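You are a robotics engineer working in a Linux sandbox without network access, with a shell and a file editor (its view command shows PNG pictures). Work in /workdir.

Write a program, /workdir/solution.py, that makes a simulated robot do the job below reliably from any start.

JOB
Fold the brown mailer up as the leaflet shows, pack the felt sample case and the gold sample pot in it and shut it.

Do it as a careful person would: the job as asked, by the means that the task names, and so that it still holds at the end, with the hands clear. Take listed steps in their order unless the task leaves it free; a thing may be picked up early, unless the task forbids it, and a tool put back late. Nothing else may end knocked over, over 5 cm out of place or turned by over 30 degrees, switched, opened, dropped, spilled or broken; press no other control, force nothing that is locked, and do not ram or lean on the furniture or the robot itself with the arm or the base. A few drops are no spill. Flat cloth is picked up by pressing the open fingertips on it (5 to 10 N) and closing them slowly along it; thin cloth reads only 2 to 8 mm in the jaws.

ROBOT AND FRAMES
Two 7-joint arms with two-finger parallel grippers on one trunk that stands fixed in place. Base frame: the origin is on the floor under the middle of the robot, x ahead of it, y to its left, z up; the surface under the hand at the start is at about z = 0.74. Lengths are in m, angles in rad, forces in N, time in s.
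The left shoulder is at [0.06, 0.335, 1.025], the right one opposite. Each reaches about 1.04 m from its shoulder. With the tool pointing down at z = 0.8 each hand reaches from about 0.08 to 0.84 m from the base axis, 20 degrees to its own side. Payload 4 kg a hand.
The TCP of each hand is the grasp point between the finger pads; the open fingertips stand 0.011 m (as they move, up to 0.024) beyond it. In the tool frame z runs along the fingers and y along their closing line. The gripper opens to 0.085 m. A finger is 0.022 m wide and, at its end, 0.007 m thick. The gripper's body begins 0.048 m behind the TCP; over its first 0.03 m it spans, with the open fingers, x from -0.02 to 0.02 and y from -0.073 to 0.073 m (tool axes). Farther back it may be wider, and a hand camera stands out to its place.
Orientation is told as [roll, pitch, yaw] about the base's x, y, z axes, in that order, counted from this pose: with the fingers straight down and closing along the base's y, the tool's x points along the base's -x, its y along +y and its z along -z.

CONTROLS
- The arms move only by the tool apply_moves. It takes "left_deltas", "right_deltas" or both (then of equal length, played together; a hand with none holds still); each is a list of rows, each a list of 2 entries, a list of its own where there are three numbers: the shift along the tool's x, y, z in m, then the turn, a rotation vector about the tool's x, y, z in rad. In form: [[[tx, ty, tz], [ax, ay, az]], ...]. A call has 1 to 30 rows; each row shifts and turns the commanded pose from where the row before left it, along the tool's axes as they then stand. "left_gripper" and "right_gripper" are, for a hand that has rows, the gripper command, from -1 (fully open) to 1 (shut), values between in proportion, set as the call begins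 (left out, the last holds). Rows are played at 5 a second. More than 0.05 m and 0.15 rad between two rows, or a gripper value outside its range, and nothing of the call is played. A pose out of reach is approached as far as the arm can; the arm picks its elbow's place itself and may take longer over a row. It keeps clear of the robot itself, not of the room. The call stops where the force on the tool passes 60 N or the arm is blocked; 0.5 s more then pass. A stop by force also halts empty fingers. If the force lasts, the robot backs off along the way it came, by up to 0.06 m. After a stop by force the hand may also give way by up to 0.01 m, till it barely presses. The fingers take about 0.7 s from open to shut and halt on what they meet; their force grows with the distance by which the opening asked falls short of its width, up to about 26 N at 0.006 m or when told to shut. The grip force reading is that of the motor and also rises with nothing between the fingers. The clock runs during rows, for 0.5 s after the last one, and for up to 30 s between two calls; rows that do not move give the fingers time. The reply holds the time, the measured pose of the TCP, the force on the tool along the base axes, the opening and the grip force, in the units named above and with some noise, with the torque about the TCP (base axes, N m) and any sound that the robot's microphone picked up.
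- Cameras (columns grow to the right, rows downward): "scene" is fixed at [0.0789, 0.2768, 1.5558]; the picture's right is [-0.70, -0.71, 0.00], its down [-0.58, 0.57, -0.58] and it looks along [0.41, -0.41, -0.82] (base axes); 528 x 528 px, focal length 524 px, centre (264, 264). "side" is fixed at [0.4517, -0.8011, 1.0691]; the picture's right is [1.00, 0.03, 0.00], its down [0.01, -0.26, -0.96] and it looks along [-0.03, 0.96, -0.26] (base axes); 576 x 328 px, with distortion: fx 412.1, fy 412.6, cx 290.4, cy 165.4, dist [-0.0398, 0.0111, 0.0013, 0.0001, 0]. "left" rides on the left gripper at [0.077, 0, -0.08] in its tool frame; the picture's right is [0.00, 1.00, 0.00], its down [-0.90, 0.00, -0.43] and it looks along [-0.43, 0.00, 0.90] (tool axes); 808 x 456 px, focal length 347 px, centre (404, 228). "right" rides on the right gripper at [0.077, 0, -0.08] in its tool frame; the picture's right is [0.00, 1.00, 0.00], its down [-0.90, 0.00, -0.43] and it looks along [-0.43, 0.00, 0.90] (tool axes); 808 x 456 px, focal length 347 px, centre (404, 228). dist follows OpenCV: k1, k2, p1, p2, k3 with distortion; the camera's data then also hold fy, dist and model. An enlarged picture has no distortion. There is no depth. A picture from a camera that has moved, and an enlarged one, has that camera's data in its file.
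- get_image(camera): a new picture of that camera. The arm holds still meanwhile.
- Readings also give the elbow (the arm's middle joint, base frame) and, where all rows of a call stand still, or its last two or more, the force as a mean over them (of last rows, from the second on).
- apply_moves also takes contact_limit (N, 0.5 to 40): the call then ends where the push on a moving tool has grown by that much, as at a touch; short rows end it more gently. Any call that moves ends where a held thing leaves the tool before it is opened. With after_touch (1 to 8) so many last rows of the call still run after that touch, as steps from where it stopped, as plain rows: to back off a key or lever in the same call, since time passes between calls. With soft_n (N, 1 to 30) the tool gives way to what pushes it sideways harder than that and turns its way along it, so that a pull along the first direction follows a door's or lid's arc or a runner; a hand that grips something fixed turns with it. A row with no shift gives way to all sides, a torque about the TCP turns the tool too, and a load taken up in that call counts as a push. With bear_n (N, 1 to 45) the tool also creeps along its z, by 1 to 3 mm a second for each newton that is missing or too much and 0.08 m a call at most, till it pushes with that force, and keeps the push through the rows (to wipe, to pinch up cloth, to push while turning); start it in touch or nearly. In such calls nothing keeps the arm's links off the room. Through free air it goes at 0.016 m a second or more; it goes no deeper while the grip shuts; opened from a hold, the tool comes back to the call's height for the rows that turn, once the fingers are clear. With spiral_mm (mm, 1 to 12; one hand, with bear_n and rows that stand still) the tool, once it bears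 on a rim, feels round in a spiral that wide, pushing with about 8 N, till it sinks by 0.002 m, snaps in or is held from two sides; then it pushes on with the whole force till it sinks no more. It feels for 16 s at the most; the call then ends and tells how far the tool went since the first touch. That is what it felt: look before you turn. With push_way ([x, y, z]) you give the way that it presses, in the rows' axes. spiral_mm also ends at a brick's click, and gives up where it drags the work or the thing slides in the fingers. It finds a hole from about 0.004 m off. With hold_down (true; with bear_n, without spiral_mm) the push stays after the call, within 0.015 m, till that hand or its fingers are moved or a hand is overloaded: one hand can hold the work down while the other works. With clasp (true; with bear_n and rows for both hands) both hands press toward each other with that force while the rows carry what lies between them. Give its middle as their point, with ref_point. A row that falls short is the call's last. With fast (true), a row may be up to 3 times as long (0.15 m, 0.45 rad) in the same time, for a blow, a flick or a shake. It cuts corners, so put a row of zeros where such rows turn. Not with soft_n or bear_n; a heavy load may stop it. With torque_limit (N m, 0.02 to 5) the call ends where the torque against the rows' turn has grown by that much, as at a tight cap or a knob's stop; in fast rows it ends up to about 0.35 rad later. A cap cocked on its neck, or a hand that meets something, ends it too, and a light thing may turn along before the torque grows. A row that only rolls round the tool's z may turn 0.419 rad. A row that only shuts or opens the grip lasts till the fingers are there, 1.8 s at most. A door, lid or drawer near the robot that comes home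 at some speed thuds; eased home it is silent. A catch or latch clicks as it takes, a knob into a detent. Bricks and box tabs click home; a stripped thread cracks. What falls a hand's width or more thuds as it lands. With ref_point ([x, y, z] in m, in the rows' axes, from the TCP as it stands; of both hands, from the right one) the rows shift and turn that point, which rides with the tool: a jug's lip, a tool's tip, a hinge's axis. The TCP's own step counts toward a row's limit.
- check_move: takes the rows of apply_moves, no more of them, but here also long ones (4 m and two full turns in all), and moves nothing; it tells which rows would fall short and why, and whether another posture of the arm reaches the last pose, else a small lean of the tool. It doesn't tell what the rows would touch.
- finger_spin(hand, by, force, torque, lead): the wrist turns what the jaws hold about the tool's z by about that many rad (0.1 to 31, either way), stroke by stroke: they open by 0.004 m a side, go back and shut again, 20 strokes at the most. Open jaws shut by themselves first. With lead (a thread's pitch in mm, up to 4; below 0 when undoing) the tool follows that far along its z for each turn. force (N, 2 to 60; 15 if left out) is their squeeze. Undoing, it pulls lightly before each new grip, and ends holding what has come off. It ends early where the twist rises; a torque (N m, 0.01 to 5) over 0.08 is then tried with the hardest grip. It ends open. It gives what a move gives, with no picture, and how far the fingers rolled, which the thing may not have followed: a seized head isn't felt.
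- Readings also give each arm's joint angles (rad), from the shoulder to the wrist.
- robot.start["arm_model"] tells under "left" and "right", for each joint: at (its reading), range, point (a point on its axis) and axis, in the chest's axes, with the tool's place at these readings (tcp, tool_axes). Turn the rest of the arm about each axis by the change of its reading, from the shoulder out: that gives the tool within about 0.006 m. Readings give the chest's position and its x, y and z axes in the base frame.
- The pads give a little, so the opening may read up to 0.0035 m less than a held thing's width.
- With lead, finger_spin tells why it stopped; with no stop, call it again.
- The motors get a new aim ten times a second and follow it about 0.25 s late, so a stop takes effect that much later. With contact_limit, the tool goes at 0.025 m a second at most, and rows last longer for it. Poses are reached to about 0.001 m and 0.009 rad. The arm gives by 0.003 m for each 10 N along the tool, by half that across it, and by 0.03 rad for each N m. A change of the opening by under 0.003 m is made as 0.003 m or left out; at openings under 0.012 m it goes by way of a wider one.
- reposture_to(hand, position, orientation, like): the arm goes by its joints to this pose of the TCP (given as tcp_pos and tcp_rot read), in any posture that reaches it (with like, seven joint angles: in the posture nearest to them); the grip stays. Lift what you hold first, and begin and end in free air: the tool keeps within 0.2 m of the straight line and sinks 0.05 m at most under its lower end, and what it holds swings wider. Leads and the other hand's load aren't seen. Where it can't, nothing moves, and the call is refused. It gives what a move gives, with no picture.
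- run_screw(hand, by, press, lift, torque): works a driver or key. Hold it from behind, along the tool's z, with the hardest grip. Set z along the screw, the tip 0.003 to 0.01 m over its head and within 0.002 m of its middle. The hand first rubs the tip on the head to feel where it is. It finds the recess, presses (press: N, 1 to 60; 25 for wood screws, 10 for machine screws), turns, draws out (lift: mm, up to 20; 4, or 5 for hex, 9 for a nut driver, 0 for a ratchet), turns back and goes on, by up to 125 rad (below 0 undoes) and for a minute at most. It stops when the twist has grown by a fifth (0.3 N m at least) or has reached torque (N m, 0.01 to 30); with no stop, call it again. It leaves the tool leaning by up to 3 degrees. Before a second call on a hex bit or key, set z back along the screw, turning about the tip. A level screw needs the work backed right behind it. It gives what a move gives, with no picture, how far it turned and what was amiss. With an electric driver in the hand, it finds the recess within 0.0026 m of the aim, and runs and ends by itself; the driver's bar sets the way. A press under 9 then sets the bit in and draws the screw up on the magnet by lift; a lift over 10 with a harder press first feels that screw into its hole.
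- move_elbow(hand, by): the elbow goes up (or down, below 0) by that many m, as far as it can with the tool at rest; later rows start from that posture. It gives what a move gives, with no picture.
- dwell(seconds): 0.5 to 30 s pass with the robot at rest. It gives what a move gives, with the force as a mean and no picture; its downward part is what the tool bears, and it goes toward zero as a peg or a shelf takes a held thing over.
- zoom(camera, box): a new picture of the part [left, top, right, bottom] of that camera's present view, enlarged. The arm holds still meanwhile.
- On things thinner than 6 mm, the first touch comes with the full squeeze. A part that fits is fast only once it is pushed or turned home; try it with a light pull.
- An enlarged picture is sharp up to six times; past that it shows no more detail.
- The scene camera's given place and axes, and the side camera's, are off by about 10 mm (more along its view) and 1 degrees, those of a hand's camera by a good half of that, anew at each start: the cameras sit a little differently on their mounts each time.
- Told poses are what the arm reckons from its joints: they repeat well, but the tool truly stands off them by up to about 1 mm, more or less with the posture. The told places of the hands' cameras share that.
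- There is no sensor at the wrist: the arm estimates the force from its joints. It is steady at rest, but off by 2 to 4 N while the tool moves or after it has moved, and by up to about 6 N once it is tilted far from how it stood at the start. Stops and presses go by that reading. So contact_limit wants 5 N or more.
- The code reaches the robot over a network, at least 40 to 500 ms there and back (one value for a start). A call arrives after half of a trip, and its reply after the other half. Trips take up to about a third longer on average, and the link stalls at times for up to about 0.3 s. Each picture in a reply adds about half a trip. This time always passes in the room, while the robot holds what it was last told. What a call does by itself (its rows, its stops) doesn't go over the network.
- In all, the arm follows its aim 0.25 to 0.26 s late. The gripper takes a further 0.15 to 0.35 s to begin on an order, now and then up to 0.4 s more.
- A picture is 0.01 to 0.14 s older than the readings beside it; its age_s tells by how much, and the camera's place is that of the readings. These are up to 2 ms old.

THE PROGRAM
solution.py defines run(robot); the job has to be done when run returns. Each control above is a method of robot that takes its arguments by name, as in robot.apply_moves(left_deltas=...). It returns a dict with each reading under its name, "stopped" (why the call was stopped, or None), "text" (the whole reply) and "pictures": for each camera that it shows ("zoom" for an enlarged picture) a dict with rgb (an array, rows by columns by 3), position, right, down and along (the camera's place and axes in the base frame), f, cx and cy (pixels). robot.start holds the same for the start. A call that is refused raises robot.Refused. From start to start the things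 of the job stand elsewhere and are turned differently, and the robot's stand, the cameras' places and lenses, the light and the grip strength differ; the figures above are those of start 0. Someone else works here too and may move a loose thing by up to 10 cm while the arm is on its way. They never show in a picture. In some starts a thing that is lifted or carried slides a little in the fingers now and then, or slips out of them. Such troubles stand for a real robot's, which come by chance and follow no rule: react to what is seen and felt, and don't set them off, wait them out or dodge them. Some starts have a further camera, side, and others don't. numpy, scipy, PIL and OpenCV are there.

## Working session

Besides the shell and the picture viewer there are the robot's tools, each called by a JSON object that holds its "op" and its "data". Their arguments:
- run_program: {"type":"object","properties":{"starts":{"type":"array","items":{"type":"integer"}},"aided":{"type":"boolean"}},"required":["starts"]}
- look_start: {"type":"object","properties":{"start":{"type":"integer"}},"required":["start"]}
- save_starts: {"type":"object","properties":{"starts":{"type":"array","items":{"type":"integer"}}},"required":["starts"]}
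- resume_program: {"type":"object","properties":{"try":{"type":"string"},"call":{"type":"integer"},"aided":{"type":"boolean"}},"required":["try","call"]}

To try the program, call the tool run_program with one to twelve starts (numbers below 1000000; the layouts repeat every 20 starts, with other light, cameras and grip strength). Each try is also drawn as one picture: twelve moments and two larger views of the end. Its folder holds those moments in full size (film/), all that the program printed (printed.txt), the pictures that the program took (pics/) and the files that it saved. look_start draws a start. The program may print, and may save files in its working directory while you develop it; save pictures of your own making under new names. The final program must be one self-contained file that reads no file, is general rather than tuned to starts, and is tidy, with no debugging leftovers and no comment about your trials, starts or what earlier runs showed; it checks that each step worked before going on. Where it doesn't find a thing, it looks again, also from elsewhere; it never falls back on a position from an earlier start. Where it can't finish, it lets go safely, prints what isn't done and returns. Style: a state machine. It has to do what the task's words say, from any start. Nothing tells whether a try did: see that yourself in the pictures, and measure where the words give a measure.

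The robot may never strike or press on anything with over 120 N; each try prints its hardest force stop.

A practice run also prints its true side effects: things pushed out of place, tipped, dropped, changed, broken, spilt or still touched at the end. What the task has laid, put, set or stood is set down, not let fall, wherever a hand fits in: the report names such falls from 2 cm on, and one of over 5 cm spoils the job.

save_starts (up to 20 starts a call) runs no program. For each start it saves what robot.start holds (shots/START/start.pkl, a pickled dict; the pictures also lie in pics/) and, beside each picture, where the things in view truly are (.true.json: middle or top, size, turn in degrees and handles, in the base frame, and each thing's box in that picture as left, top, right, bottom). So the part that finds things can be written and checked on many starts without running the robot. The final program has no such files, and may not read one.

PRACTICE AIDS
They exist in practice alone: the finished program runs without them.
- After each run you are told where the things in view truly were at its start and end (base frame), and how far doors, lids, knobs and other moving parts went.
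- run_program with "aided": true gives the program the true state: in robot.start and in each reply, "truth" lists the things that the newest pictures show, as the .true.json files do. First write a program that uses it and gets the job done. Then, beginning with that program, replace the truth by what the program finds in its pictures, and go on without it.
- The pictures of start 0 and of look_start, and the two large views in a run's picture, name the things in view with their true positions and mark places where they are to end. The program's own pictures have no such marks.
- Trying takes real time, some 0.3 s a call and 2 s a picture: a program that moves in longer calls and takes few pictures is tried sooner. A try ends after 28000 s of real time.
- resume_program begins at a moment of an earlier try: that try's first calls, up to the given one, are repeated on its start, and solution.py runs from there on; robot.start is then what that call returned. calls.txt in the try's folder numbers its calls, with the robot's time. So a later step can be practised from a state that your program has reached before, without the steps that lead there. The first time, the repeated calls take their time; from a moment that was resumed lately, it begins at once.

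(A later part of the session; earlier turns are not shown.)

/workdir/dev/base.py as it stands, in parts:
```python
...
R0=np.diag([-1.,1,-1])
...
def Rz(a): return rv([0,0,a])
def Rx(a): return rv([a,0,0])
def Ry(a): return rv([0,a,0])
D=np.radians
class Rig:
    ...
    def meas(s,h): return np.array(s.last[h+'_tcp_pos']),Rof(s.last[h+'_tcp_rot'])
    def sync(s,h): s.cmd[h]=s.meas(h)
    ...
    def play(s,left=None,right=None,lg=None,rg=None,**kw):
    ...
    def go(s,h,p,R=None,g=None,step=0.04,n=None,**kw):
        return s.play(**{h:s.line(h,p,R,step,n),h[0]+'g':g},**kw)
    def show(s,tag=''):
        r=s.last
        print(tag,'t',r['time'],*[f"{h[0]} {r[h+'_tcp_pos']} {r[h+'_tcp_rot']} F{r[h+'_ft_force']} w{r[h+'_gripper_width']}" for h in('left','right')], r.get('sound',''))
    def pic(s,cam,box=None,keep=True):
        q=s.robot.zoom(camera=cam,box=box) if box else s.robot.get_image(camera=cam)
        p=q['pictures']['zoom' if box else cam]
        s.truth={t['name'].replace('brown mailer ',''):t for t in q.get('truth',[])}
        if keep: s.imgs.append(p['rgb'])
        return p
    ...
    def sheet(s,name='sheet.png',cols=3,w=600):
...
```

{"op": "run_program", "data": {"starts": [14], "aided": true}}

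```text
start 14: the program ran to its end; ended at 20 s after 12 calls; force stops 0; side effects: assay box is still touched; picture: runs/013_start14/film.png
truly, at the start (base frame, m): brown mailer middle [0.466, -0.018, 0.741], turned -97.0 degrees; felt sample case middle [0.491, 0.345, 0.748], turned 49.0 degrees; brown mailer inside top [0.47, -0.018, 0.743], turned -97.0 degrees; gold sample pot middle [0.426, -0.306, 0.748], turned 153.0 degrees; brown mailer left inner wall middle [0.488, 0.169, 0.741], turned to 0.0 degrees (shut 90.0, open 0.0); brown mailer left wall top middle [0.484, 0.137, 0.741], turned to 0.0 degrees (shut 90.0, open 0.0); brown mailer left outer wall middle [0.481, 0.105, 0.741], turned to -0.0 degrees (shut 90.0, open 0.0); brown mailer left back ear middle [0.564, 0.087, 0.741], turned to 0.0 degrees (shut 90.0, open 0.0); brown mailer left front ear middle [0.396, 0.106, 0.741], turned to -0.0 degrees (shut 90.0, open 0.0); brown mailer left lid wing middle [0.649, 0.066, 0.741], turned to 0.0 degrees (shut 90.0, open 0.0); brown mailer right inner wall middle [0.445, -0.205, 0.741], turned to 0.0 degrees (shut 90.0, open 0.0); brown mailer right wall top middle [0.448, -0.172, 0.741], turned to 0.0 degrees (shut 90.0, open 0.0); brown mailer back wall middle [0.552, -0.028, 0.741], turned to -0.0 degrees (shut 90.0, open 0.0); brown mailer right outer wall middle [0.452, -0.14, 0.741], turned to -0.0 degrees (shut 90.0, open 0.0); brown mailer right back ear middle [0.537, -0.141, 0.741], turned to 0.0 degrees (shut 90.0, open 0.0); brown mailer front wall middle [0.381, -0.008, 0.741], turned to 0.0 degrees (shut 90.0, open 0.0)
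truly, at the end (base frame, m): brown mailer middle [0.467, -0.018, 0.741], turned -97.0 degrees; felt sample case middle [0.491, 0.345, 0.748], turned 49.0 degrees; brown mailer inside top [0.471, -0.018, 0.743], turned -97.0 degrees; gold sample pot middle [0.426, -0.306, 0.748], turned 153.0 degrees; brown mailer back wall middle [0.552, -0.028, 0.741], turned to 0.0 degrees (shut 90.0, open 0.0); brown mailer front wall middle [0.381, -0.008, 0.742], turned to 0.0 degrees (shut 90.0, open 0.0); brown mailer right front ear middle [0.369, -0.122, 0.742], turned to 0.0 degrees (shut 90.0, open 0.0); brown mailer right outer wall middle [0.453, -0.14, 0.741], turned to 0.0 degrees (shut 90.0, open 0.0); brown mailer left outer wall middle [0.481, 0.104, 0.741], turned to 0.0 degrees (shut 90.0, open 0.0); brown mailer right back ear middle [0.538, -0.142, 0.742], turned to 0.0 degrees (shut 90.0, open 0.0); brown mailer left back ear middle [0.564, 0.086, 0.742], turned to 0.0 degrees (shut 90.0, open 0.0); brown mailer lid middle [0.636, -0.037, 0.742], turned to -0.0 degrees (shut 90.0, open 0.0); brown mailer left front ear middle [0.396, 0.106, 0.742], turned to 0.0 degrees (shut 90.0, open 0.0); brown mailer right wall top middle [0.449, -0.173, 0.742], turned to -0.0 degrees (shut 90.0, open 0.0); brown mailer left wall top middle [0.485, 0.137, 0.742], turned to -0.0 degrees (shut 90.0, open 0.0); brown mailer right lid wing middle [0.625, -0.141, 0.742], turned to -0.0 degrees (shut 90.0, open 0.0)
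truly, parts that move: brown mailer left inner wall turns from 90 (shut) to 0 (open) degrees: 0 at the start, 0 to 0 on the way, 0 at the end; brown mailer left wall top turns from 90 (shut) to 0 (open) degrees: 0 at the start, 0 to 0 on the way, -0 at the end; brown mailer left outer wall turns from 90 (shut) to 0 (open) degrees: -0 at the start, -0 to -0 on the way, 0 at the end; brown mailer left back ear turns from 90 (shut) to 0 (open) degrees: 0 at the start, 0 to 0 on the way, 0 at the end; brown mailer left front ear turns from 90 (shut) to 0 (open) degrees: -0 at the start, -0 to -0 on the way, 0 at the end; brown mailer left lid wing turns from 90 (shut) to 0 (open) degrees: 0 at the start, 0 to 0 on the way, 0 at the end; brown mailer right inner wall turns from 90 (shut) to 0 (open) degrees: 0 at the start, 0 to 0 on the way, -0 at the end; brown mailer right wall top turns from 90 (shut) to 0 (open) degrees: 0 at the start, 0 to 0 on the way, -0 at the end
hold t 9.5 l [0.4926, -0.0219, 0.7557] [0.0, -0.239, 3.027] F[-1.4, 7.3, 36.4] w0.0857 r [0.3506, -0.0851, 0.7949] [-0.171, 0.003, 1.458] F[-0.2, -0.1, -0.2] w0.04 
  # stopped in row 10 (right hand): the force on the tool changed by as much as was asked; the commanded pose now lies on the row's line, as far along as the tool got
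1.3582274309952709
edge 15.8 [  25.  -113.4    1.1] [-6.5, -0.5, 1.7] {} [0.467, -0.018, 0.741] -97.0 0
10 17.3 [  25.4 -112.6   10. ] [-5.4, -0.1, -3.6] {'front wall': 8.1} [0.467, -0.018, 0.741] -97.0 0
40 19.2 [ 25.2 -96.1  39.1] [-1.2, -2.0, -1.2] {} [0.467, -0.018, 0.741] -97.0 0
```

```bash
cd /workdir; cat > dev/e3.py <<'E'
def run(robot):
    g=Rig(robot)
    c=np.array([0.466,-0.018,0]); B=Rz(D(-96.6))
    W=lambda x,y,z: c+B@np.array([x,y,0])/1000+[0,0,0.74+z/1000]
    def look(tag,cam='side',box=[170,150,290,250]):
        r=g.last; g.pic(cam,box); b=g.truth['brown mailer']
        print(tag,r['time'],np.round(B.T@(g.meas('right')[0]+off-c-[0,0,0.74])*1000,1),r['right_ft_force'],r['right_gripper_width'],{k:t['now'] for k,t in g.truth.items() if abs(t.get('now',0))>0.2},b['centre'],b['yaw'],b['tilt'])
    R=Rz(D(-6.6+90))@Rx(D(-4))@R0
    off=R@np.array([0,0.0425,0.011])
    P=lambda y,z,x=45: W(x,y,z)-off
    g.go('right',P(-124,20),R,n=4,g=-1)
    g.go('right',P(-124,-4),R,n=10,contact_limit=6); z0=(g.meas('right')[0]+off)[2]*1000-740; print(z0)
    g.go('right',P(-107,z0-0.7),n=6); look('edge')
    def arc(a0,a1,n,r=50.5): return [(P(-56.5-r*np.cos(a),z0+r*np.sin(a)),R) for a in D(np.linspace(a0,a1,n+1)[1:])]
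    g.play(right=arc(0,15,3)); look('15')
    g.play(right=arc(15,40,4)); look('40')
    if g.truth['front wall']['now']>10:
        def push(a,r=42): return (P(-56.5-r*np.cos(D(a))-1.4*np.sin(D(a)),1.4+r*np.sin(D(a))-1.4*np.cos(D(a)),60),R)
        g.play(right=[(P(-90,32),R),(P(-80,33),R),push(70)]); look('70')
        g.play(right=[push(a) for a in (60,50,40,30,20,15)]); look('release')
        g.play(right=[push(a) for a in (30,45,60,75,90)]); look('90')
        g.play(right=[push(a) for a in (75,60,45,30,20)]); look('release')
        g.last=robot.dwell(seconds=4); look('4s')
    g.sheet(cols=4,w=400)
E
cat dev/base.py dev/e3.py > solution.py
```

```text
(no output)
```

{"op": "resume_program", "data": {"try": "013_start14", "call": 4, "aided": true}}

```text
start 14: the program ran to its end; ended at 32 s after 18 calls; force stops 0; side effects: assay box is still touched; picture: runs/014_start14/film.png
truly, at the start (base frame, m): brown mailer middle [0.466, -0.018, 0.741], turned -97.0 degrees; felt sample case middle [0.491, 0.345, 0.748], turned 49.0 degrees; brown mailer inside top [0.47, -0.018, 0.743], turned -97.0 degrees; gold sample pot middle [0.426, -0.306, 0.748], turned 153.0 degrees; brown mailer left inner wall middle [0.488, 0.169, 0.741], turned to 0.0 degrees (shut 90.0, open 0.0); brown mailer left wall top middle [0.484, 0.137, 0.741], turned to 0.0 degrees (shut 90.0, open 0.0); brown mailer left outer wall middle [0.481, 0.105, 0.741], turned to -0.0 degrees (shut 90.0, open 0.0); brown mailer left back ear middle [0.564, 0.087, 0.741], turned to 0.0 degrees (shut 90.0, open 0.0); brown mailer left front ear middle [0.396, 0.106, 0.741], turned to -0.0 degrees (shut 90.0, open 0.0); brown mailer left lid wing middle [0.649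, 0.066, 0.741], turned to 0.0 degrees (shut 90.0, open 0.0); brown mailer right inner wall middle [0.445, -0.205, 0.741], turned to 0.0 degrees (shut 90.0, open 0.0); brown mailer right wall top middle [0.448, -0.172, 0.741], turned to 0.0 degrees (shut 90.0, open 0.0); brown mailer back wall middle [0.552, -0.028, 0.741], turned to -0.0 degrees (shut 90.0, open 0.0); brown mailer right outer wall middle [0.452, -0.14, 0.741], turned to -0.0 degrees (shut 90.0, open 0.0); brown mailer right back ear middle [0.537, -0.141, 0.741], turned to 0.0 degrees (shut 90.0, open 0.0); brown mailer front wall middle [0.381, -0.008, 0.741], turned to 0.0 degrees (shut 90.0, open 0.0)
truly, at the end (base frame, m): brown mailer middle [0.473, -0.02, 0.741], turned -95.0 degrees; felt sample case middle [0.491, 0.345, 0.748], turned 49.0 degrees; brown mailer inside top [0.477, -0.021, 0.743], turned -95.0 degrees; gold sample pot middle [0.426, -0.306, 0.748], turned 153.0 degrees; brown mailer back wall middle [0.559, -0.028, 0.742], turned to 0.2 degrees (shut 90.0, open 0.0); brown mailer right front ear middle [0.379, -0.128, 0.746], turned to 0.0 degrees (shut 90.0, open 0.0); brown mailer front wall middle [0.388, -0.013, 0.746], turned to 9.0 degrees (shut 90.0, open 0.0); brown mailer right outer wall middle [0.462, -0.143, 0.742], turned to 0.6 degrees (shut 90.0, open 0.0); brown mailer right wall top middle [0.459, -0.176, 0.742], turned to -0.1 degrees (shut 90.0, open 0.0); brown mailer left outer wall middle [0.483, 0.102, 0.742], turned to 0.8 degrees (shut 90.0, open 0.0); brown mailer right back ear middle [0.547, -0.142, 0.742], turned to 0.3 degrees (shut 90.0, open 0.0); brown mailer left back ear middle [0.567, 0.087, 0.742], turned to 0.4 degrees (shut 90.0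, open 0.0); brown mailer right inner wall middle [0.457, -0.208, 0.742], turned to -0.1 degrees (shut 90.0, open 0.0); brown mailer lid middle [0.643, -0.035, 0.742], turned to -0.3 degrees (shut 90.0, open 0.0); brown mailer left front ear middle [0.399, 0.101, 0.746], turned to 0.0 degrees (shut 90.0, open 0.0); brown mailer left wall top middle [0.486, 0.135, 0.742], turned to 0.0 degrees (shut 90.0, open 0.0)
truly, parts that move: brown mailer left inner wall turns from 90 (shut) to 0 (open) degrees: 0 at the start, 0 to 0 on the way, 0 at the end; brown mailer left wall top turns from 90 (shut) to 0 (open) degrees: 0 at the start, 0 to 0 on the way, 0 at the end; brown mailer left outer wall turns from 90 (shut) to 0 (open) degrees: -0 at the start, -0 to 0.8 on the way, 0.8 at the end; brown mailer left back ear turns from 90 (shut) to 0 (open) degrees: 0 at the start, 0 to 0.4 on the way, 0.4 at the end; brown mailer left front ear turns from 90 (shut) to 0 (open) degrees: -0 at the start, -0 to -0 on the way, 0 at the end; brown mailer left lid wing turns from 90 (shut) to 0 (open) degrees: 0 at the start, 0 to 0 on the way, 0 at the end; brown mailer right inner wall turns from 90 (shut) to 0 (open) degrees: 0 at the start, -0.1 to 0 on the way, -0.1 at the end; brown mailer right wall top turns from 90 (shut) to 0 (open) degrees: 0 at the start, -0.1 to 0 on the way, -0.1 at the end
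  # stopped in row 10 (right hand): the force on the tool changed by as much as was asked; the commanded pose now lies on the row's line, as far along as the tool got
0.06214531301657189
edge 16.0 [  44.9 -113.    -0.4] [-12.9, -1.1, 3.2] 0.0857 {} [0.467, -0.018, 0.741] -97.0 0
15 17.5 [  46.1 -110.8   10.6] [-11.9, -3.1, -1.5] 0.0857 {'front wall': 10.7} [0.468, -0.018, 0.741] -96.0 0
40 19.3 [  45.9 -102.2   31.1] [-12.9, -3.8, 1.3] 0.0857 {'front wall': 33.0} [0.468, -0.019, 0.741] -96.0 0
70 20.8 [ 57.7 -75.1  39.6] [-5.8, 3.1, -0.3] 0.0848 {'back wall': 0.4, 'front wall': 11.1, 'right outer wall': 0.3, 'left outer wall': 0.7, 'left back ear': 0.3, 'lid': -0.5} [0.471, -0.019, 0.741] -96.0 0
release 22.9 [ 60.2 -96.2  11.1] [0.1, -1.7, 0.2] 0.0851 {'back wall': 0.4, 'front wall': 8.4, 'right outer wall': 0.3, 'left outer wall': 0.7, 'left back ear': 0.3, 'lid': -0.5} [0.471, -0.019, 0.741] -96.0 0
  !off right 0.0106
90 24.8 [ 58.8 -67.9  40.3] [-18.9, 2.5, -4.1] 0.0828 {'back wall': 0.3, 'front wall': 9.0, 'right outer wall': 0.6, 'left outer wall': 0.8, 'right back ear': 0.3, 'left back ear': 0.4, 'lid': -0.3} [0.473, -0.02, 0.741] -95.0 0
  !off right 0.0114
release 26.7 [ 61.5 -85.6  17.4] [1.1, -1.2, 0.8] 0.0851 {'front wall': 9.0, 'right outer wall': 0.6, 'left outer wall': 0.8, 'right back ear': 0.3, 'left back ear': 0.4, 'lid': -0.3} [0.473, -0.02, 0.741] -95.0 0
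4s 31.8 [ 61.4 -85.7  17.5] [1.1, -1.1, 0.8] 0.0851 {'front wall': 9.0, 'right outer wall': 0.6, 'left outer wall': 0.8, 'right back ear': 0.3, 'left back ear': 0.4, 'lid': -0.3} [0.473, -0.02, 0.741] -95.0 0
```

View /workdir/runs/014_start14/sheet.png

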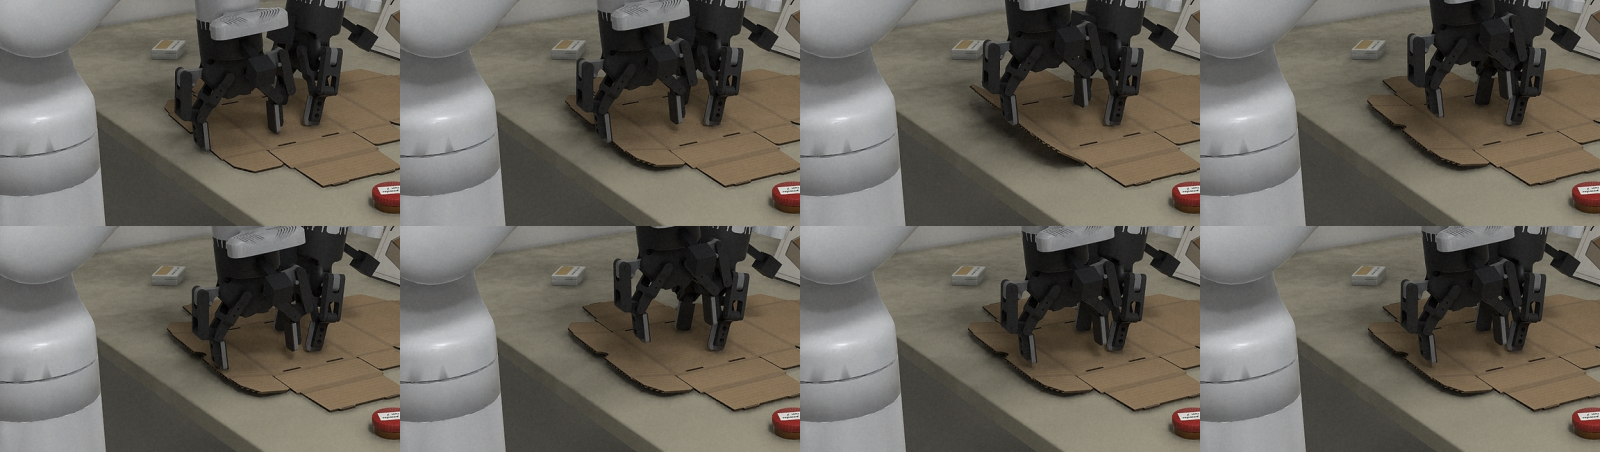

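```bash
cd /workdir; cat runs/014_start14/calls.txt | tr '\n' ';'; cat > dev/e3.py <<'E'
def run(robot):
    g=Rig(robot)
    c=np.array([0.468,-0.019,0]); B=Rz(D(-96.2))
    W=lambda x,y,z: c+B@np.array([x,y,0])/1000+[0,0,0.74+z/1000]
    def look(tag,cam='side',box=[170,150,290,250]):
        r=g.last; g.pic(cam,box); b=g.truth['brown mailer']
        print(tag,r['time'],np.round(B.T@(g.meas('right')[0]+off-c-[0,0,0.74])*1000,1),r['right_ft_force'],{k:t['now'] for k,t in g.truth.items() if abs(t.get('now',0))>1},b['centre'],b['yaw'],b['tilt'])
    R=Rz(D(-6.6+90))@Rx(D(-4))@R0
    off=R@np.array([0,0.0425,0.011])
    P=lambda y,z,x=45: W(x,y,z)-off
    g.go('right',P(-125,31),R,n=3); look('release from 33')
    g.go('right',P(-125,70,70),R,n=3,g=1)
    RL=Rz(D(-6.6))@Ry(D(15))@Rz(D(180))@R0
    g.go('left',W(0,28,50),RL); g.go('left',W(-65,22,45),RL,g=1,n=4); g.go('left',W(-65,22,29),RL,n=4); g.go('left',g.cmd['left'][0],n=5,bear_n=30,hold_down=True)
    R=Rz(D(-6.6+90))@R0
    off=R@np.array([0,-0.008,0.024])
    P=lambda y,z,x=65: W(x,y,z)-off
    g.go('right',P(-122,30),R); g.go('right',P(-122,1),R)
    def push(a,r=40): return (P(-56.5-r*np.cos(D(a))-1.4*np.sin(D(a)),1.4+r*np.sin(D(a))-1.4*np.cos(D(a))+max(0,a-90)*0.04),R)
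    g.play(right=[(P(-112,2),R),(P(-105,8),R),(P(-100,16),R),push(40),push(60)]); look('60')
    g.play(right=[push(a) for a in (45,30,15)]); look('release')
    g.play(right=[push(a) for a in (30,45,60,75,90)]); look('90')
    g.play(right=[push(a) for a in (75,60,45,30,20)]); look('release')
    g.last=robot.dwell(seconds=4); look('4s')
    g.play(right=[push(a) for a in (30,45,60,75,90,105,120)]); look('120')
    g.play(right=[push(a) for a in (105,90,75,60,45,30)]); look('release')
    g.play(right=[push(a) for a in (45,60,75,90,105,120,135,150)]); look('150')
    g.play(right=[push(a) for a in (135,120,105,90,75,60,45)]); look('release')
    g.last=robot.dwell(seconds=10); look('10s')
    g.sheet(cols=4,w=400)
E
cat dev/base.py dev/e3.py > solution.py
```

```text
1 3.4 s apply_moves;2 6.6 s apply_moves;3 7.9 s apply_moves;4 9.5 s apply_moves;5 11.0 s apply_moves;6 14.2 s apply_moves;7 16.0 s apply_moves;8 16.2 s zoom;9 17.5 s apply_moves;10 17.7 s zoom;11 19.3 s apply_moves;12 19.5 s zoom;13 20.8 s apply_moves;14 21.0 s zoom;15 22.9 s apply_moves;16 23.1 s zoom;17 24.8 s apply_moves;18 25.0 s zoom;19 26.7 s apply_moves;20 27.0 s zoom;21 31.8 s dwell;22 32.0 s zoom;
```

{"op": "resume_program", "data": {"try": "014_start14", "call": 11, "aided": true}}

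```text
start 14: the program ran to its end; ended at 64 s after 29 calls; force stops 0; side effects: assay box is still touched; picture: runs/015_start14/film.png
truly, at the start (base frame, m): brown mailer middle [0.466, -0.018, 0.741], turned -97.0 degrees; felt sample case middle [0.491, 0.345, 0.748], turned 49.0 degrees; brown mailer inside top [0.47, -0.018, 0.743], turned -97.0 degrees; gold sample pot middle [0.426, -0.306, 0.748], turned 153.0 degrees; brown mailer left inner wall middle [0.488, 0.169, 0.741], turned to 0.0 degrees (shut 90.0, open 0.0); brown mailer left wall top middle [0.484, 0.137, 0.741], turned to 0.0 degrees (shut 90.0, open 0.0); brown mailer left outer wall middle [0.481, 0.105, 0.741], turned to -0.0 degrees (shut 90.0, open 0.0); brown mailer left back ear middle [0.564, 0.087, 0.741], turned to 0.0 degrees (shut 90.0, open 0.0); brown mailer left front ear middle [0.396, 0.106, 0.741], turned to -0.0 degrees (shut 90.0, open 0.0); brown mailer left lid wing middle [0.649, 0.066, 0.741], turned to 0.0 degrees (shut 90.0, open 0.0); brown mailer right inner wall middle [0.445, -0.205, 0.741], turned to 0.0 degrees (shut 90.0, open 0.0); brown mailer right wall top middle [0.448, -0.172, 0.741], turned to 0.0 degrees (shut 90.0, open 0.0); brown mailer back wall middle [0.552, -0.028, 0.741], turned to -0.0 degrees (shut 90.0, open 0.0); brown mailer right outer wall middle [0.452, -0.14, 0.741], turned to -0.0 degrees (shut 90.0, open 0.0); brown mailer right back ear middle [0.537, -0.141, 0.741], turned to 0.0 degrees (shut 90.0, open 0.0); brown mailer front wall middle [0.381, -0.008, 0.741], turned to 0.0 degrees (shut 90.0, open 0.0)
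truly, at the end (base frame, m): brown mailer middle [0.475, -0.022, 0.741], turned -92.0 degrees; felt sample case middle [0.491, 0.345, 0.748], turned 49.0 degrees; brown mailer inside top [0.479, -0.022, 0.743], turned -92.0 degrees; gold sample pot middle [0.426, -0.306, 0.748], turned 153.0 degrees; brown mailer left outer wall middle [0.48, 0.101, 0.742], turned to 0.1 degrees (shut 90.0, open 0.0); brown mailer front wall middle [0.39, -0.018, 0.746], turned to 8.6 degrees (shut 90.0, open 0.0); brown mailer right front ear middle [0.386, -0.133, 0.746], turned to -0.0 degrees (shut 90.0, open 0.0); brown mailer left back ear middle [0.564, 0.09, 0.742], turned to 0.1 degrees (shut 90.0, open 0.0); brown mailer back wall middle [0.561, -0.025, 0.742], turned to 0.1 degrees (shut 90.0, open 0.0); brown mailer left wall top middle [0.482, 0.134, 0.742], turned to -0.0 degrees (shut 90.0, open 0.0); brown mailer left front ear middle [0.396, 0.097, 0.746], turned to 0.0 degrees (shut 90.0, open 0.0); brown mailer left inner wall middle [0.483, 0.166, 0.742], turned to -0.0 degrees (shut 90.0, open 0.0); brown mailer right outer wall middle [0.47, -0.144, 0.742], turned to 0.5 degrees (shut 90.0, open 0.0); brown mailer right wall top middle [0.468, -0.177, 0.742], turned to -0.0 degrees (shut 90.0, open 0.0); brown mailer left lid wing middle [0.65, 0.075, 0.742], turned to -0.0 degrees (shut 90.0, open 0.0); brown mailer lid middle [0.645, -0.029, 0.742], turned to -0.1 degrees (shut 90.0, open 0.0)
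truly, parts that move: brown mailer left inner wall turns from 90 (shut) to 0 (open) degrees: 0 at the start, 0 to 0 on the way, -0 at the end; brown mailer left wall top turns from 90 (shut) to 0 (open) degrees: 0 at the start, 0 to 0 on the way, -0 at the end; brown mailer left outer wall turns from 90 (shut) to 0 (open) degrees: -0 at the start, -0 to 0.1 on the way, 0.1 at the end; brown mailer left back ear turns from 90 (shut) to 0 (open) degrees: 0 at the start, 0 to 0.1 on the way, 0.1 at the end; brown mailer left front ear turns from 90 (shut) to 0 (open) degrees: -0 at the start, -0 to -0 on the way, 0 at the end; brown mailer left lid wing turns from 90 (shut) to 0 (open) degrees: 0 at the start, 0 to 0 on the way, -0 at the end; brown mailer right inner wall turns from 90 (shut) to 0 (open) degrees: 0 at the start, 0 to 0 on the way, -0 at the end; brown mailer right wall top turns from 90 (shut) to 0 (open) degrees: 0 at the start, 0 to 0 on the way, -0 at the end
  !off right 0.0082
release from 33 20.6 [  44.4 -116.8   31.3] [-0.3, -1.1, 1.0] {'front wall': 10.8} [0.468, -0.019, 0.741] -96.0 0
  !off left 0.023
60 32.6 [ 64.8 -76.8  35.2] [-0.5, -1.3, -1.8] {'front wall': 12.3} [0.475, -0.021, 0.741] -92.0 0
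release 34.1 [ 64.7 -94.6  10.5] [0.3, -2.4, 0.5] {'front wall': 7.5} [0.475, -0.021, 0.741] -92.0 0
90 36.1 [ 65.1 -57.   41.9] [0.9, -2.0, -1.6] {'front wall': 8.6} [0.475, -0.021, 0.741] -92.0 0
release 38.0 [ 64.6 -94.1  13.4] [-0.9, -1.6, 0.9] {'front wall': 8.6} [0.475, -0.021, 0.741] -92.0 0
4s 42.9 [ 64.4 -93.8  13.6] [-0.9, -1.7, 0.9] {'front wall': 8.6} [0.475, -0.021, 0.741] -92.0 0
120 46.0 [ 64.8 -38.2  38. ] [-0.7, -2.2, 0.1] {'front wall': 8.6} [0.475, -0.021, 0.741] -92.0 0
release 48.1 [ 64.8 -92.3  20.3] [-1.3, -2.6, -1.3] {'front wall': 8.6} [0.475, -0.021, 0.741] -92.0 0
150 50.8 [ 65.3 -22.7  24.7] [1.7, -1.2, 0.4] {'front wall': 8.6} [0.475, -0.021, 0.741] -92.0 0
release 53.1 [ 64.4 -86.3  29. ] [0.4, -0.5, -0.5] {'front wall': 8.6} [0.475, -0.021, 0.741] -92.0 0
10s 64.0 [ 64.3 -86.   29.2] [0.4, -0.7, -0.5] {'front wall': 8.6} [0.475, -0.022, 0.741] -92.0 0
```

```bash
cd /workdir; cat runs/015_start14/calls.txt | tr '\n' ';'; cat > dev/e3.py <<'E'
def run(robot):
    g=Rig(robot)
    c=np.array([0.475,-0.0215,0]); B=Rz(D(-92.2))
    W=lambda x,y,z: c+B@np.array([x,y,0])/1000+[0,0,0.74+z/1000]
    def look(tag,cam='side',box=[170,150,290,250]):
        r=g.last; g.pic(cam,box); b=g.truth['brown mailer']
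        print(tag,r['time'],np.round(B.T@(g.meas('right')[0]+off-c-[0,0,0.74])*1000,1),r['right_ft_force'],{k:t['now'] for k,t in g.truth.items() if abs(t.get('now',0))>1},b['centre'],b['yaw'],b['tilt'])
    def up(dz,**k):
        p=g.meas('left')[0]; r=robot.apply_moves(left_deltas=[[list(g.meas('left')[1].T@[0,0,dz/3]),[0,0,0]]]*3,**k); g.last=r; g.sync('left')
        print('up',dz,k,np.round((g.meas('left')[0]-p)*1000,1),r['left_ft_force'])
    g.show()
    up(0); up(0.04)
    RL=Rz(D(-2.2))@Ry(D(15))@Rz(D(180))@R0
    g.go('left',W(-20,25,40),RL,g=-1,n=5); g.go('left',W(-20,25,19),RL,n=3)
    up(0,bear_n=20); up(0); up(0.02); up(-0.018); up(0,bear_n=30,hold_down=True); print(g.last['text'])
    R=Rz(D(-2.2+90))@R0
    off=R@np.array([0,-0.008,0.024])
    P=lambda y,z,x=70: W(x,y,z)-off
    g.go('right',P(-124,35),R); g.go('right',P(-122,1),R,n=3)
    def push(a,r=40): return (P(-56.5-r*np.cos(D(a))-1.4*np.sin(D(a)),1.4+r*np.sin(D(a))-1.4*np.cos(D(a))+max(0,a-90)*0.04),R)
    g.play(right=[(P(-116,1),R),(P(-112,1),R),(P(-110,6),R),(P(-106,12),R),(P(-100,20),R),(P(-90,28),R),push(60)]); look('60')
    g.play(right=[push(a) for a in (45,30,15)]); look('release')
    g.play(right=[push(a) for a in (30,45,60,75,90)]); look('90')
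    g.play(right=[push(a) for a in (75,60,45,30,20)]); look('release')
    g.last=robot.dwell(seconds=4); look('4s')
    g.play(right=[push(a) for a in (30,45,60,75,90,105,120)]); look('120')
    g.play(right=[push(a) for a in (105,90,75,60,45,30)]); look('release')
    g.play(right=[push(a) for a in (45,60,75,90,105,120,135,145)]); look('145')
    g.play(right=[push(a) for a in (135,120,105,90,75,60,45)]); look('release')
    g.last=robot.dwell(seconds=10); look('10s')
    g.sheet(cols=4,w=400)
E
cat dev/base.py dev/e3.py > solution.py
```

```text
1 3.4 s apply_moves;2 6.6 s apply_moves;3 7.9 s apply_moves;4 9.5 s apply_moves;5 11.0 s apply_moves;6 14.2 s apply_moves;7 16.0 s apply_moves;8 16.2 s zoom;9 17.5 s apply_moves;10 17.7 s zoom;11 19.3 s apply_moves;12 20.6 s apply_moves;13 20.7 s zoom;14 22.2 s apply_moves;15 23.1 s apply_moves;16 25.0 s apply_moves;17 26.5 s apply_moves;18 28.1 s apply_moves;19 29.4 s apply_moves;20 31.0 s apply_moves;21 32.6 s apply_moves;22 32.8 s zoom;23 34.1 s apply_moves;24 34.4 s zoom;25 36.1 s apply_moves;26 36.2 s zoom;27 38.0 s apply_moves;28 38.2 s zoom;29 42.9 s dwell;30 43.1 s zoom;31 46.0 s apply_moves;32 46.1 s zoom;33 48.1 s apply_moves;34 48.3 s zoom;35 50.8 s apply_moves;36 50.9 s zoom;37 53.1 s apply_moves;38 53.2 s zoom;39 64.0 s dwell;40 64.2 s zoom;
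```

{"op": "resume_program", "data": {"try": "015_start14", "call": 25, "aided": true}}

```text
start 14: the program ran to its end; ended at 85 s after 31 calls; force stops 0; side effects: assay box is still touched; picture: runs/016_start14/film.png
truly, at the start (base frame, m): brown mailer middle [0.466, -0.018, 0.741], turned -97.0 degrees; felt sample case middle [0.491, 0.345, 0.748], turned 49.0 degrees; brown mailer inside top [0.47, -0.018, 0.743], turned -97.0 degrees; gold sample pot middle [0.426, -0.306, 0.748], turned 153.0 degrees; brown mailer left inner wall middle [0.488, 0.169, 0.741], turned to 0.0 degrees (shut 90.0, open 0.0); brown mailer left wall top middle [0.484, 0.137, 0.741], turned to 0.0 degrees (shut 90.0, open 0.0); brown mailer left outer wall middle [0.481, 0.105, 0.741], turned to -0.0 degrees (shut 90.0, open 0.0); brown mailer left back ear middle [0.564, 0.087, 0.741], turned to 0.0 degrees (shut 90.0, open 0.0); brown mailer left front ear middle [0.396, 0.106, 0.741], turned to -0.0 degrees (shut 90.0, open 0.0); brown mailer left lid wing middle [0.649, 0.066, 0.741], turned to 0.0 degrees (shut 90.0, open 0.0); brown mailer right inner wall middle [0.445, -0.205, 0.741], turned to 0.0 degrees (shut 90.0, open 0.0); brown mailer right wall top middle [0.448, -0.172, 0.741], turned to 0.0 degrees (shut 90.0, open 0.0); brown mailer back wall middle [0.552, -0.028, 0.741], turned to -0.0 degrees (shut 90.0, open 0.0); brown mailer right outer wall middle [0.452, -0.14, 0.741], turned to -0.0 degrees (shut 90.0, open 0.0); brown mailer right back ear middle [0.537, -0.141, 0.741], turned to 0.0 degrees (shut 90.0, open 0.0); brown mailer front wall middle [0.381, -0.008, 0.741], turned to 0.0 degrees (shut 90.0, open 0.0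)
truly, at the end (base frame, m): brown mailer middle [0.479, -0.024, 0.741], turned -89.0 degrees; felt sample case middle [0.491, 0.345, 0.748], turned 49.0 degrees; brown mailer inside top [0.483, -0.024, 0.743], turned -89.0 degrees; gold sample pot middle [0.426, -0.306, 0.748], turned 153.0 degrees; brown mailer back wall middle [0.565, -0.023, 0.742], turned to 0.1 degrees (shut 90.0, open 0.0); brown mailer right front ear middle [0.396, -0.14, 0.746], turned to -0.0 degrees (shut 90.0, open 0.0); brown mailer front wall middle [0.393, -0.025, 0.746], turned to 8.6 degrees (shut 90.0, open 0.0); brown mailer left outer wall middle [0.477, 0.099, 0.742], turned to 0.0 degrees (shut 90.0, open 0.0); brown mailer left back ear middle [0.562, 0.092, 0.742], turned to 0.1 degrees (shut 90.0, open 0.0); brown mailer right outer wall middle [0.48, -0.147, 0.742], turned to 0.8 degrees (shut 90.0, open 0.0); brown mailer left wall top middle [0.477, 0.132, 0.742], turned to -0.0 degrees (shut 90.0, open 0.0); brown mailer left front ear middle [0.393, 0.09, 0.746], turned to -0.0 degrees (shut 90.0, open 0.0); brown mailer right wall top middle [0.481, -0.18, 0.742], turned to -0.0 degrees (shut 90.0, open 0.0); brown mailer right back ear middle [0.565, -0.138, 0.742], turned to 0.0 degrees (shut 90.0, open 0.0); brown mailer lid middle [0.649, -0.022, 0.742], turned to -0.2 degrees (shut 90.0, open 0.0); brown mailer right inner wall middle [0.481, -0.212, 0.743], turned to -0.0 degrees (shut 90.0, open 0.0)
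truly, parts that move: brown mailer left inner wall turns from 90 (shut) to 0 (open) degrees: 0 at the start, 0 to 0 on the way, -0 at the end; brown mailer left wall top turns from 90 (shut) to 0 (open) degrees: 0 at the start, 0 to 0 on the way, -0 at the end; brown mailer left outer wall turns from 90 (shut) to 0 (open) degrees: -0 at the start, -0 to -0 on the way, 0 at the end; brown mailer left back ear turns from 90 (shut) to 0 (open) degrees: 0 at the start, 0 to 0.1 on the way, 0.1 at the end; brown mailer left front ear turns from 90 (shut) to 0 (open) degrees: -0 at the start, -0 to -0 on the way, -0 at the end; brown mailer left lid wing turns from 90 (shut) to 0 (open) degrees: 0 at the start, 0 to 0 on the way, 0 at the end; brown mailer right inner wall turns from 90 (shut) to 0 (open) degrees: 0 at the start, 0 to 0 on the way, -0 at the end; brown mailer right wall top turns from 90 (shut) to 0 (open) degrees: 0 at the start, 0 to 0 on the way, -0 at the end
 t 36.1 l [0.5001, 0.0425, 0.7686] [-0.004, -0.239, 3.03] F[2.9, 4.0, 29.9] w0.0 r [0.3962, -0.0764, 0.8058] [0.002, -0.002, 1.452] F[0.9, -2.0, -1.6] w0.0 
up 0 {} [0. 0. 0.] [2.9, 3.9, 29.6]
up 0.04 {} [-6.5  1.  22.3] [0.2, 0.3, -0.5]
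up 0 {'bear_n': 20} [-0.7 -0.7 -2.4] [-0.6, 3.0, 18.3]
up 0 {} [0. 0. 0.] [-0.4, 3.1, 18.0]
up 0.02 {} [-2.9  0.9  8.6] [-0.2, 0.5, 0.5]
up -0.018 {} [ 0.2 -1.  -8.6] [-4.8, 2.9, 18.1]
up 0 {'bear_n': 30, 'hold_down': True} [ 0.  -0.2 -0.3] [-6.4, 4.6, 31.4]
time: 47.9
left_tcp_pos: [0.4965, -0.0026, 0.7558]
left_tcp_rot: [-0.002, -0.249, 3.098]
left_ft_force: [-6.4, 4.6, 31.4]
left_mean force: [-6.48, 5.05, 28.68]
left_still pressing with: 30
left_wrist_torque: [0.26, -0.23, 0.01]
left_gripper_width: 0.0857
left_finger_force: 2.6
left_joint angles: [0.567, 1.03, -0.021, 1.175, -0.117, 1.155, -0.478]
left_elbow: [0.3671, 0.1409, 1.2408]
right_tcp_pos: [0.3963, -0.0763, 0.8061]
right_tcp_rot: [0.002, -0.002, 1.45]
right_ft_force: [0.6, -1.6, -1.2]
right_mean force: [0.72, -1.73, -1.23]
right_wrist_torque: [0.12, 0.04, -0.12]
right_gripper_width: 0.0
right_finger_force: 32.8
right_joint angles: [-0.026, 0.949, -1.117, 1.892, 1.026, 1.021, 3.033]
right_elbow: [0.398, -0.348, 1.275]
left joints allow a turn about the tool's z of: [4.189, -2.967]
chest position: [-0.0006, 0.0001, 1.0248]
chest axes: [[1.0, 0.0, 0.0006], [0.0, 1.0, -0.0001], [-0.0006, 0.0001, 1.0]]
60 53.0 [ 69.6 -78.3  35.1] [0.1, -0.7, 0.2] {'front wall': 12.1} [0.479, -0.024, 0.741] -89.0 0
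release 54.5 [ 69.7 -96.6  10.5] [0.1, 0.0, 0.8] {'front wall': 7.3} [0.479, -0.024, 0.741] -89.0 0
90 56.4 [ 69.5 -58.5  41. ] [0.1, -1.4, 0.4] {'front wall': 8.6} [0.479, -0.024, 0.741] -89.0 0
release 58.4 [ 70.  -95.5  13.8] [0.7, -0.3, 0.3] {'front wall': 8.6} [0.479, -0.024, 0.741] -89.0 0
4s 63.3 [ 70.1 -95.3  13.7] [0.6, 0.0, 0.3] {'front wall': 8.6} [0.479, -0.024, 0.741] -89.0 0
120 65.7 [ 70.  -38.4  37.3] [0.4, -2.3, 0.4] {'front wall': 8.6} [0.479, -0.024, 0.741] -89.0 0
release 68.5 [ 70.  -91.9  19.9] [-0.3, -1.6, 0.6] {'front wall': 8.6} [0.479, -0.024, 0.741] -89.0 0
145 71.2 [ 69.8 -24.2  27.6] [-1.4, -1.2, 0.1] {'front wall': 8.6} [0.479, -0.024, 0.741] -89.0 0
release 73.5 [ 70.5 -86.3  28.9] [-0.6, -0.8, -0.9] {'front wall': 8.6} [0.479, -0.024, 0.741] -89.0 0
10s 84.4 [ 70.4 -86.   29.1] [-0.5, -1.0, -0.9] {'front wall': 8.6} [0.479, -0.024, 0.741] -89.0 0
```

```bash
cd /workdir; cat > dev/e3.py <<'E'
def run(robot):
    g=Rig(robot)
    c=np.array([0.468,-0.019,0]); B=Rz(D(-96.2))
    W=lambda x,y,z: c+B@np.array([x,y,0])/1000+[0,0,0.74+z/1000]
    def look(tag,cam='side',box=[170,150,290,250]):
        r=g.last; g.pic(cam,box); b=g.truth['brown mailer']
        print(tag,r['time'],np.round(B.T@(g.meas('right')[0]+off-c-[0,0,0.74])*1000,1),r['right_ft_force'],{k:t['now'] for k,t in g.truth.items() if abs(t.get('now',0))>1},b['centre'],b['yaw'],b['tilt'])
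    R=Rz(D(-6.6+90))@Rx(D(-4))@R0
    off=R@np.array([0,0.0425,0.011])
    P=lambda y,z,x=45: W(x,y,z)-off
    g.cmd['right']=(P(-56.5-50.5*np.cos(D(40))-1.8,50.5*np.sin(D(40))),R)
    def arc(a0,a1,n,r=50.5): return [(P(-58.3-r*np.cos(a),r*np.sin(a)),R) for a in D(np.linspace(a0,a1,n+1)[1:])]
    g.play(right=arc(40,62,3)); look('62')
    g.go('right',P(-130,55),R,n=4); look('release')
    R=Rz(D(-6.6+90))@Rx(D(15))@R0
    R=Rz(D(-6.2))@Ry(D(-15))@Rz(D(90))@R0
    g.go('right',P(-130,65),n=4,g=1)
    off=R@np.array([0,-0.008,0.024])
    P=lambda y,z,x=25: W(x,y,z)-off
    g.go('right',P(-125,60),R); g.go('right',P(-118,4),R,n=4)
    def push(a,r=40): return (P(-56.5-r*np.cos(D(a))-1.4*np.sin(D(a)),1.4+r*np.sin(D(a))-1.4*np.cos(D(a))+max(0,a-90)*0.08),R)
    g.play(right=[(P(-108,5),R),(P(-100,12),R),(P(-94,20),R),push(45),push(60),push(75),push(90)]); look('90')
    g.play(right=[push(a) for a in (75,60,45,30)]); look('release')
    if g.truth['front wall']['now']>20:
        g.last=robot.dwell(seconds=4); look('4s')
        g.play(right=[push(a) for a in (45,60,75,90,105,120)]); look('120')
        g.play(right=[push(a) for a in (105,90,75,60,45,30)]); look('release')
        g.play(right=[push(a) for a in (45,60,75,90,105,120,135,145)]); look('145')
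        g.play(right=[push(a) for a in (135,120,105,90,75,60,45)]); look('release')
        g.last=robot.dwell(seconds=10); look('10s')
    g.sheet(cols=4,w=400)
E
cat dev/base.py dev/e3.py > solution.py
```

```text
(no output)
```

{"op": "resume_program", "data": {"try": "014_start14", "call": 11, "aided": true}}

```text
start 14: the program ran to its end; ended at 57 s after 23 calls; force stops 0; side effects: assay box is still touched; picture: runs/017_start14/film.png
truly, at the start (base frame, m): brown mailer middle [0.466, -0.018, 0.741], turned -97.0 degrees; felt sample case middle [0.491, 0.345, 0.748], turned 49.0 degrees; brown mailer inside top [0.47, -0.018, 0.743], turned -97.0 degrees; gold sample pot middle [0.426, -0.306, 0.748], turned 153.0 degrees; brown mailer left inner wall middle [0.488, 0.169, 0.741], turned to 0.0 degrees (shut 90.0, open 0.0); brown mailer left wall top middle [0.484, 0.137, 0.741], turned to 0.0 degrees (shut 90.0, open 0.0); brown mailer left outer wall middle [0.481, 0.105, 0.741], turned to -0.0 degrees (shut 90.0, open 0.0); brown mailer left back ear middle [0.564, 0.087, 0.741], turned to 0.0 degrees (shut 90.0, open 0.0); brown mailer left front ear middle [0.396, 0.106, 0.741], turned to -0.0 degrees (shut 90.0, open 0.0); brown mailer left lid wing middle [0.649, 0.066, 0.741], turned to 0.0 degrees (shut 90.0, open 0.0); brown mailer right inner wall middle [0.445, -0.205, 0.741], turned to 0.0 degrees (shut 90.0, open 0.0); brown mailer right wall top middle [0.448, -0.172, 0.741], turned to 0.0 degrees (shut 90.0, open 0.0); brown mailer back wall middle [0.552, -0.028, 0.741], turned to -0.0 degrees (shut 90.0, open 0.0); brown mailer right outer wall middle [0.452, -0.14, 0.741], turned to -0.0 degrees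 (shut 90.0, open 0.0); brown mailer right back ear middle [0.537, -0.141, 0.741], turned to 0.0 degrees (shut 90.0, open 0.0); brown mailer front wall middle [0.381, -0.008, 0.741], turned to 0.0 degrees (shut 90.0, open 0.0)
truly, at the end (base frame, m): brown mailer middle [0.468, -0.019, 0.741], turned -96.0 degrees; felt sample case middle [0.491, 0.345, 0.748], turned 49.0 degrees; brown mailer inside top [0.472, -0.019, 0.743], turned -96.0 degrees; gold sample pot middle [0.426, -0.306, 0.748], turned 153.0 degrees; brown mailer front wall middle [0.401, -0.012, 0.768], turned to 67.3 degrees (shut 90.0, open 0.0); brown mailer back wall middle [0.554, -0.028, 0.741], turned to 0.0 degrees (shut 90.0, open 0.0); brown mailer right front ear middle [0.389, -0.126, 0.767], turned to -0.0 degrees (shut 90.0, open 0.0); brown mailer right outer wall middle [0.455, -0.141, 0.742], turned to 0.0 degrees (shut 90.0, open 0.0); brown mailer left outer wall middle [0.481, 0.103, 0.742], turned to 0.0 degrees (shut 90.0, open 0.0); brown mailer right back ear middle [0.54, -0.142, 0.742], turned to 0.0 degrees (shut 90.0, open 0.0); brown mailer left back ear middle [0.565, 0.086, 0.742], turned to 0.0 degrees (shut 90.0, open 0.0); brown mailer left front ear middle [0.414, 0.103, 0.767], turned to 0.0 degrees (shut 90.0, open 0.0); brown mailer lid middle [0.638, -0.037, 0.742], turned to -0.0 degrees (shut 90.0, open 0.0); brown mailer right wall top middle [0.451, -0.174, 0.742], turned to -0.0 degrees (shut 90.0, open 0.0); brown mailer left wall top middle [0.485, 0.136, 0.742], turned to -0.0 degrees (shut 90.0, open 0.0); brown mailer right lid wing middle [0.627, -0.141, 0.742], turned to -0.0 degrees (shut 90.0, open 0.0)
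truly, parts that move: brown mailer left inner wall turns from 90 (shut) to 0 (open) degrees: 0 at the start, 0 to 0 on the way, 0 at the end; brown mailer left wall top turns from 90 (shut) to 0 (open) degrees: 0 at the start, 0 to 0 on the way, -0 at the end; brown mailer left outer wall turns from 90 (shut) to 0 (open) degrees: -0 at the start, -0 to -0 on the way, 0 at the end; brown mailer left back ear turns from 90 (shut) to 0 (open) degrees: 0 at the start, 0 to 0 on the way, 0 at the end; brown mailer left front ear turns from 90 (shut) to 0 (open) degrees: -0 at the start, -0 to -0 on the way, 0 at the end; brown mailer left lid wing turns from 90 (shut) to 0 (open) degrees: 0 at the start, 0 to 0 on the way, 0 at the end; brown mailer right inner wall turns from 90 (shut) to 0 (open) degrees: 0 at the start, 0 to 0 on the way, -0 at the end; brown mailer right wall top turns from 90 (shut) to 0 (open) degrees: 0 at the start, 0 to 0 on the way, -0 at the end
62 20.6 [ 44.3 -88.7  47.5] [-13.1, -3.1, 10.8] {'front wall': 55.1} [0.468, -0.019, 0.741] -96.0 0
release 22.4 [  43.9 -130.    54.8] [-1.7, -1.5, -0.2] {'front wall': 24.2} [0.468, -0.019, 0.741] -96.0 0
90 29.5 [ 24.1 -59.1  39.2] [-2.8, -2.0, 0.9] {'front wall': 90.1} [0.468, -0.019, 0.741] -96.0 0
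release 32.0 [ 23.5 -90.9  19.8] [-0.3, -2.6, -0.1] {'front wall': 52.3} [0.468, -0.019, 0.741] -96.0 0
4s 36.9 [ 23.5 -90.5  20.1] [-0.2, -2.1, 0.6] {'front wall': 52.5} [0.468, -0.019, 0.741] -96.0 0
120 38.9 [ 23.3 -37.8  38.9] [-4.9, -0.5, -1.8] {'front wall': 115.8} [0.468, -0.019, 0.741] -96.0 0
release 41.0 [ 23.5 -90.5  19.8] [-0.5, -3.1, -0.7] {'front wall': 57.8} [0.468, -0.019, 0.741] -96.0 0
145 43.5 [ 22.7 -26.6  33.3] [-9.5, -2.2, 4.9] {'front wall': 132.0} [0.468, -0.019, 0.741] -96.0 0
release 46.0 [ 23.7 -84.3  28.3] [0.4, -1.1, -0.2] {'front wall': 67.3} [0.468, -0.019, 0.741] -96.0 0
10s 56.9 [ 23.7 -84.4  28.5] [0.4, -1.1, -0.1] {'front wall': 67.3} [0.468, -0.019, 0.741] -96.0 0
```

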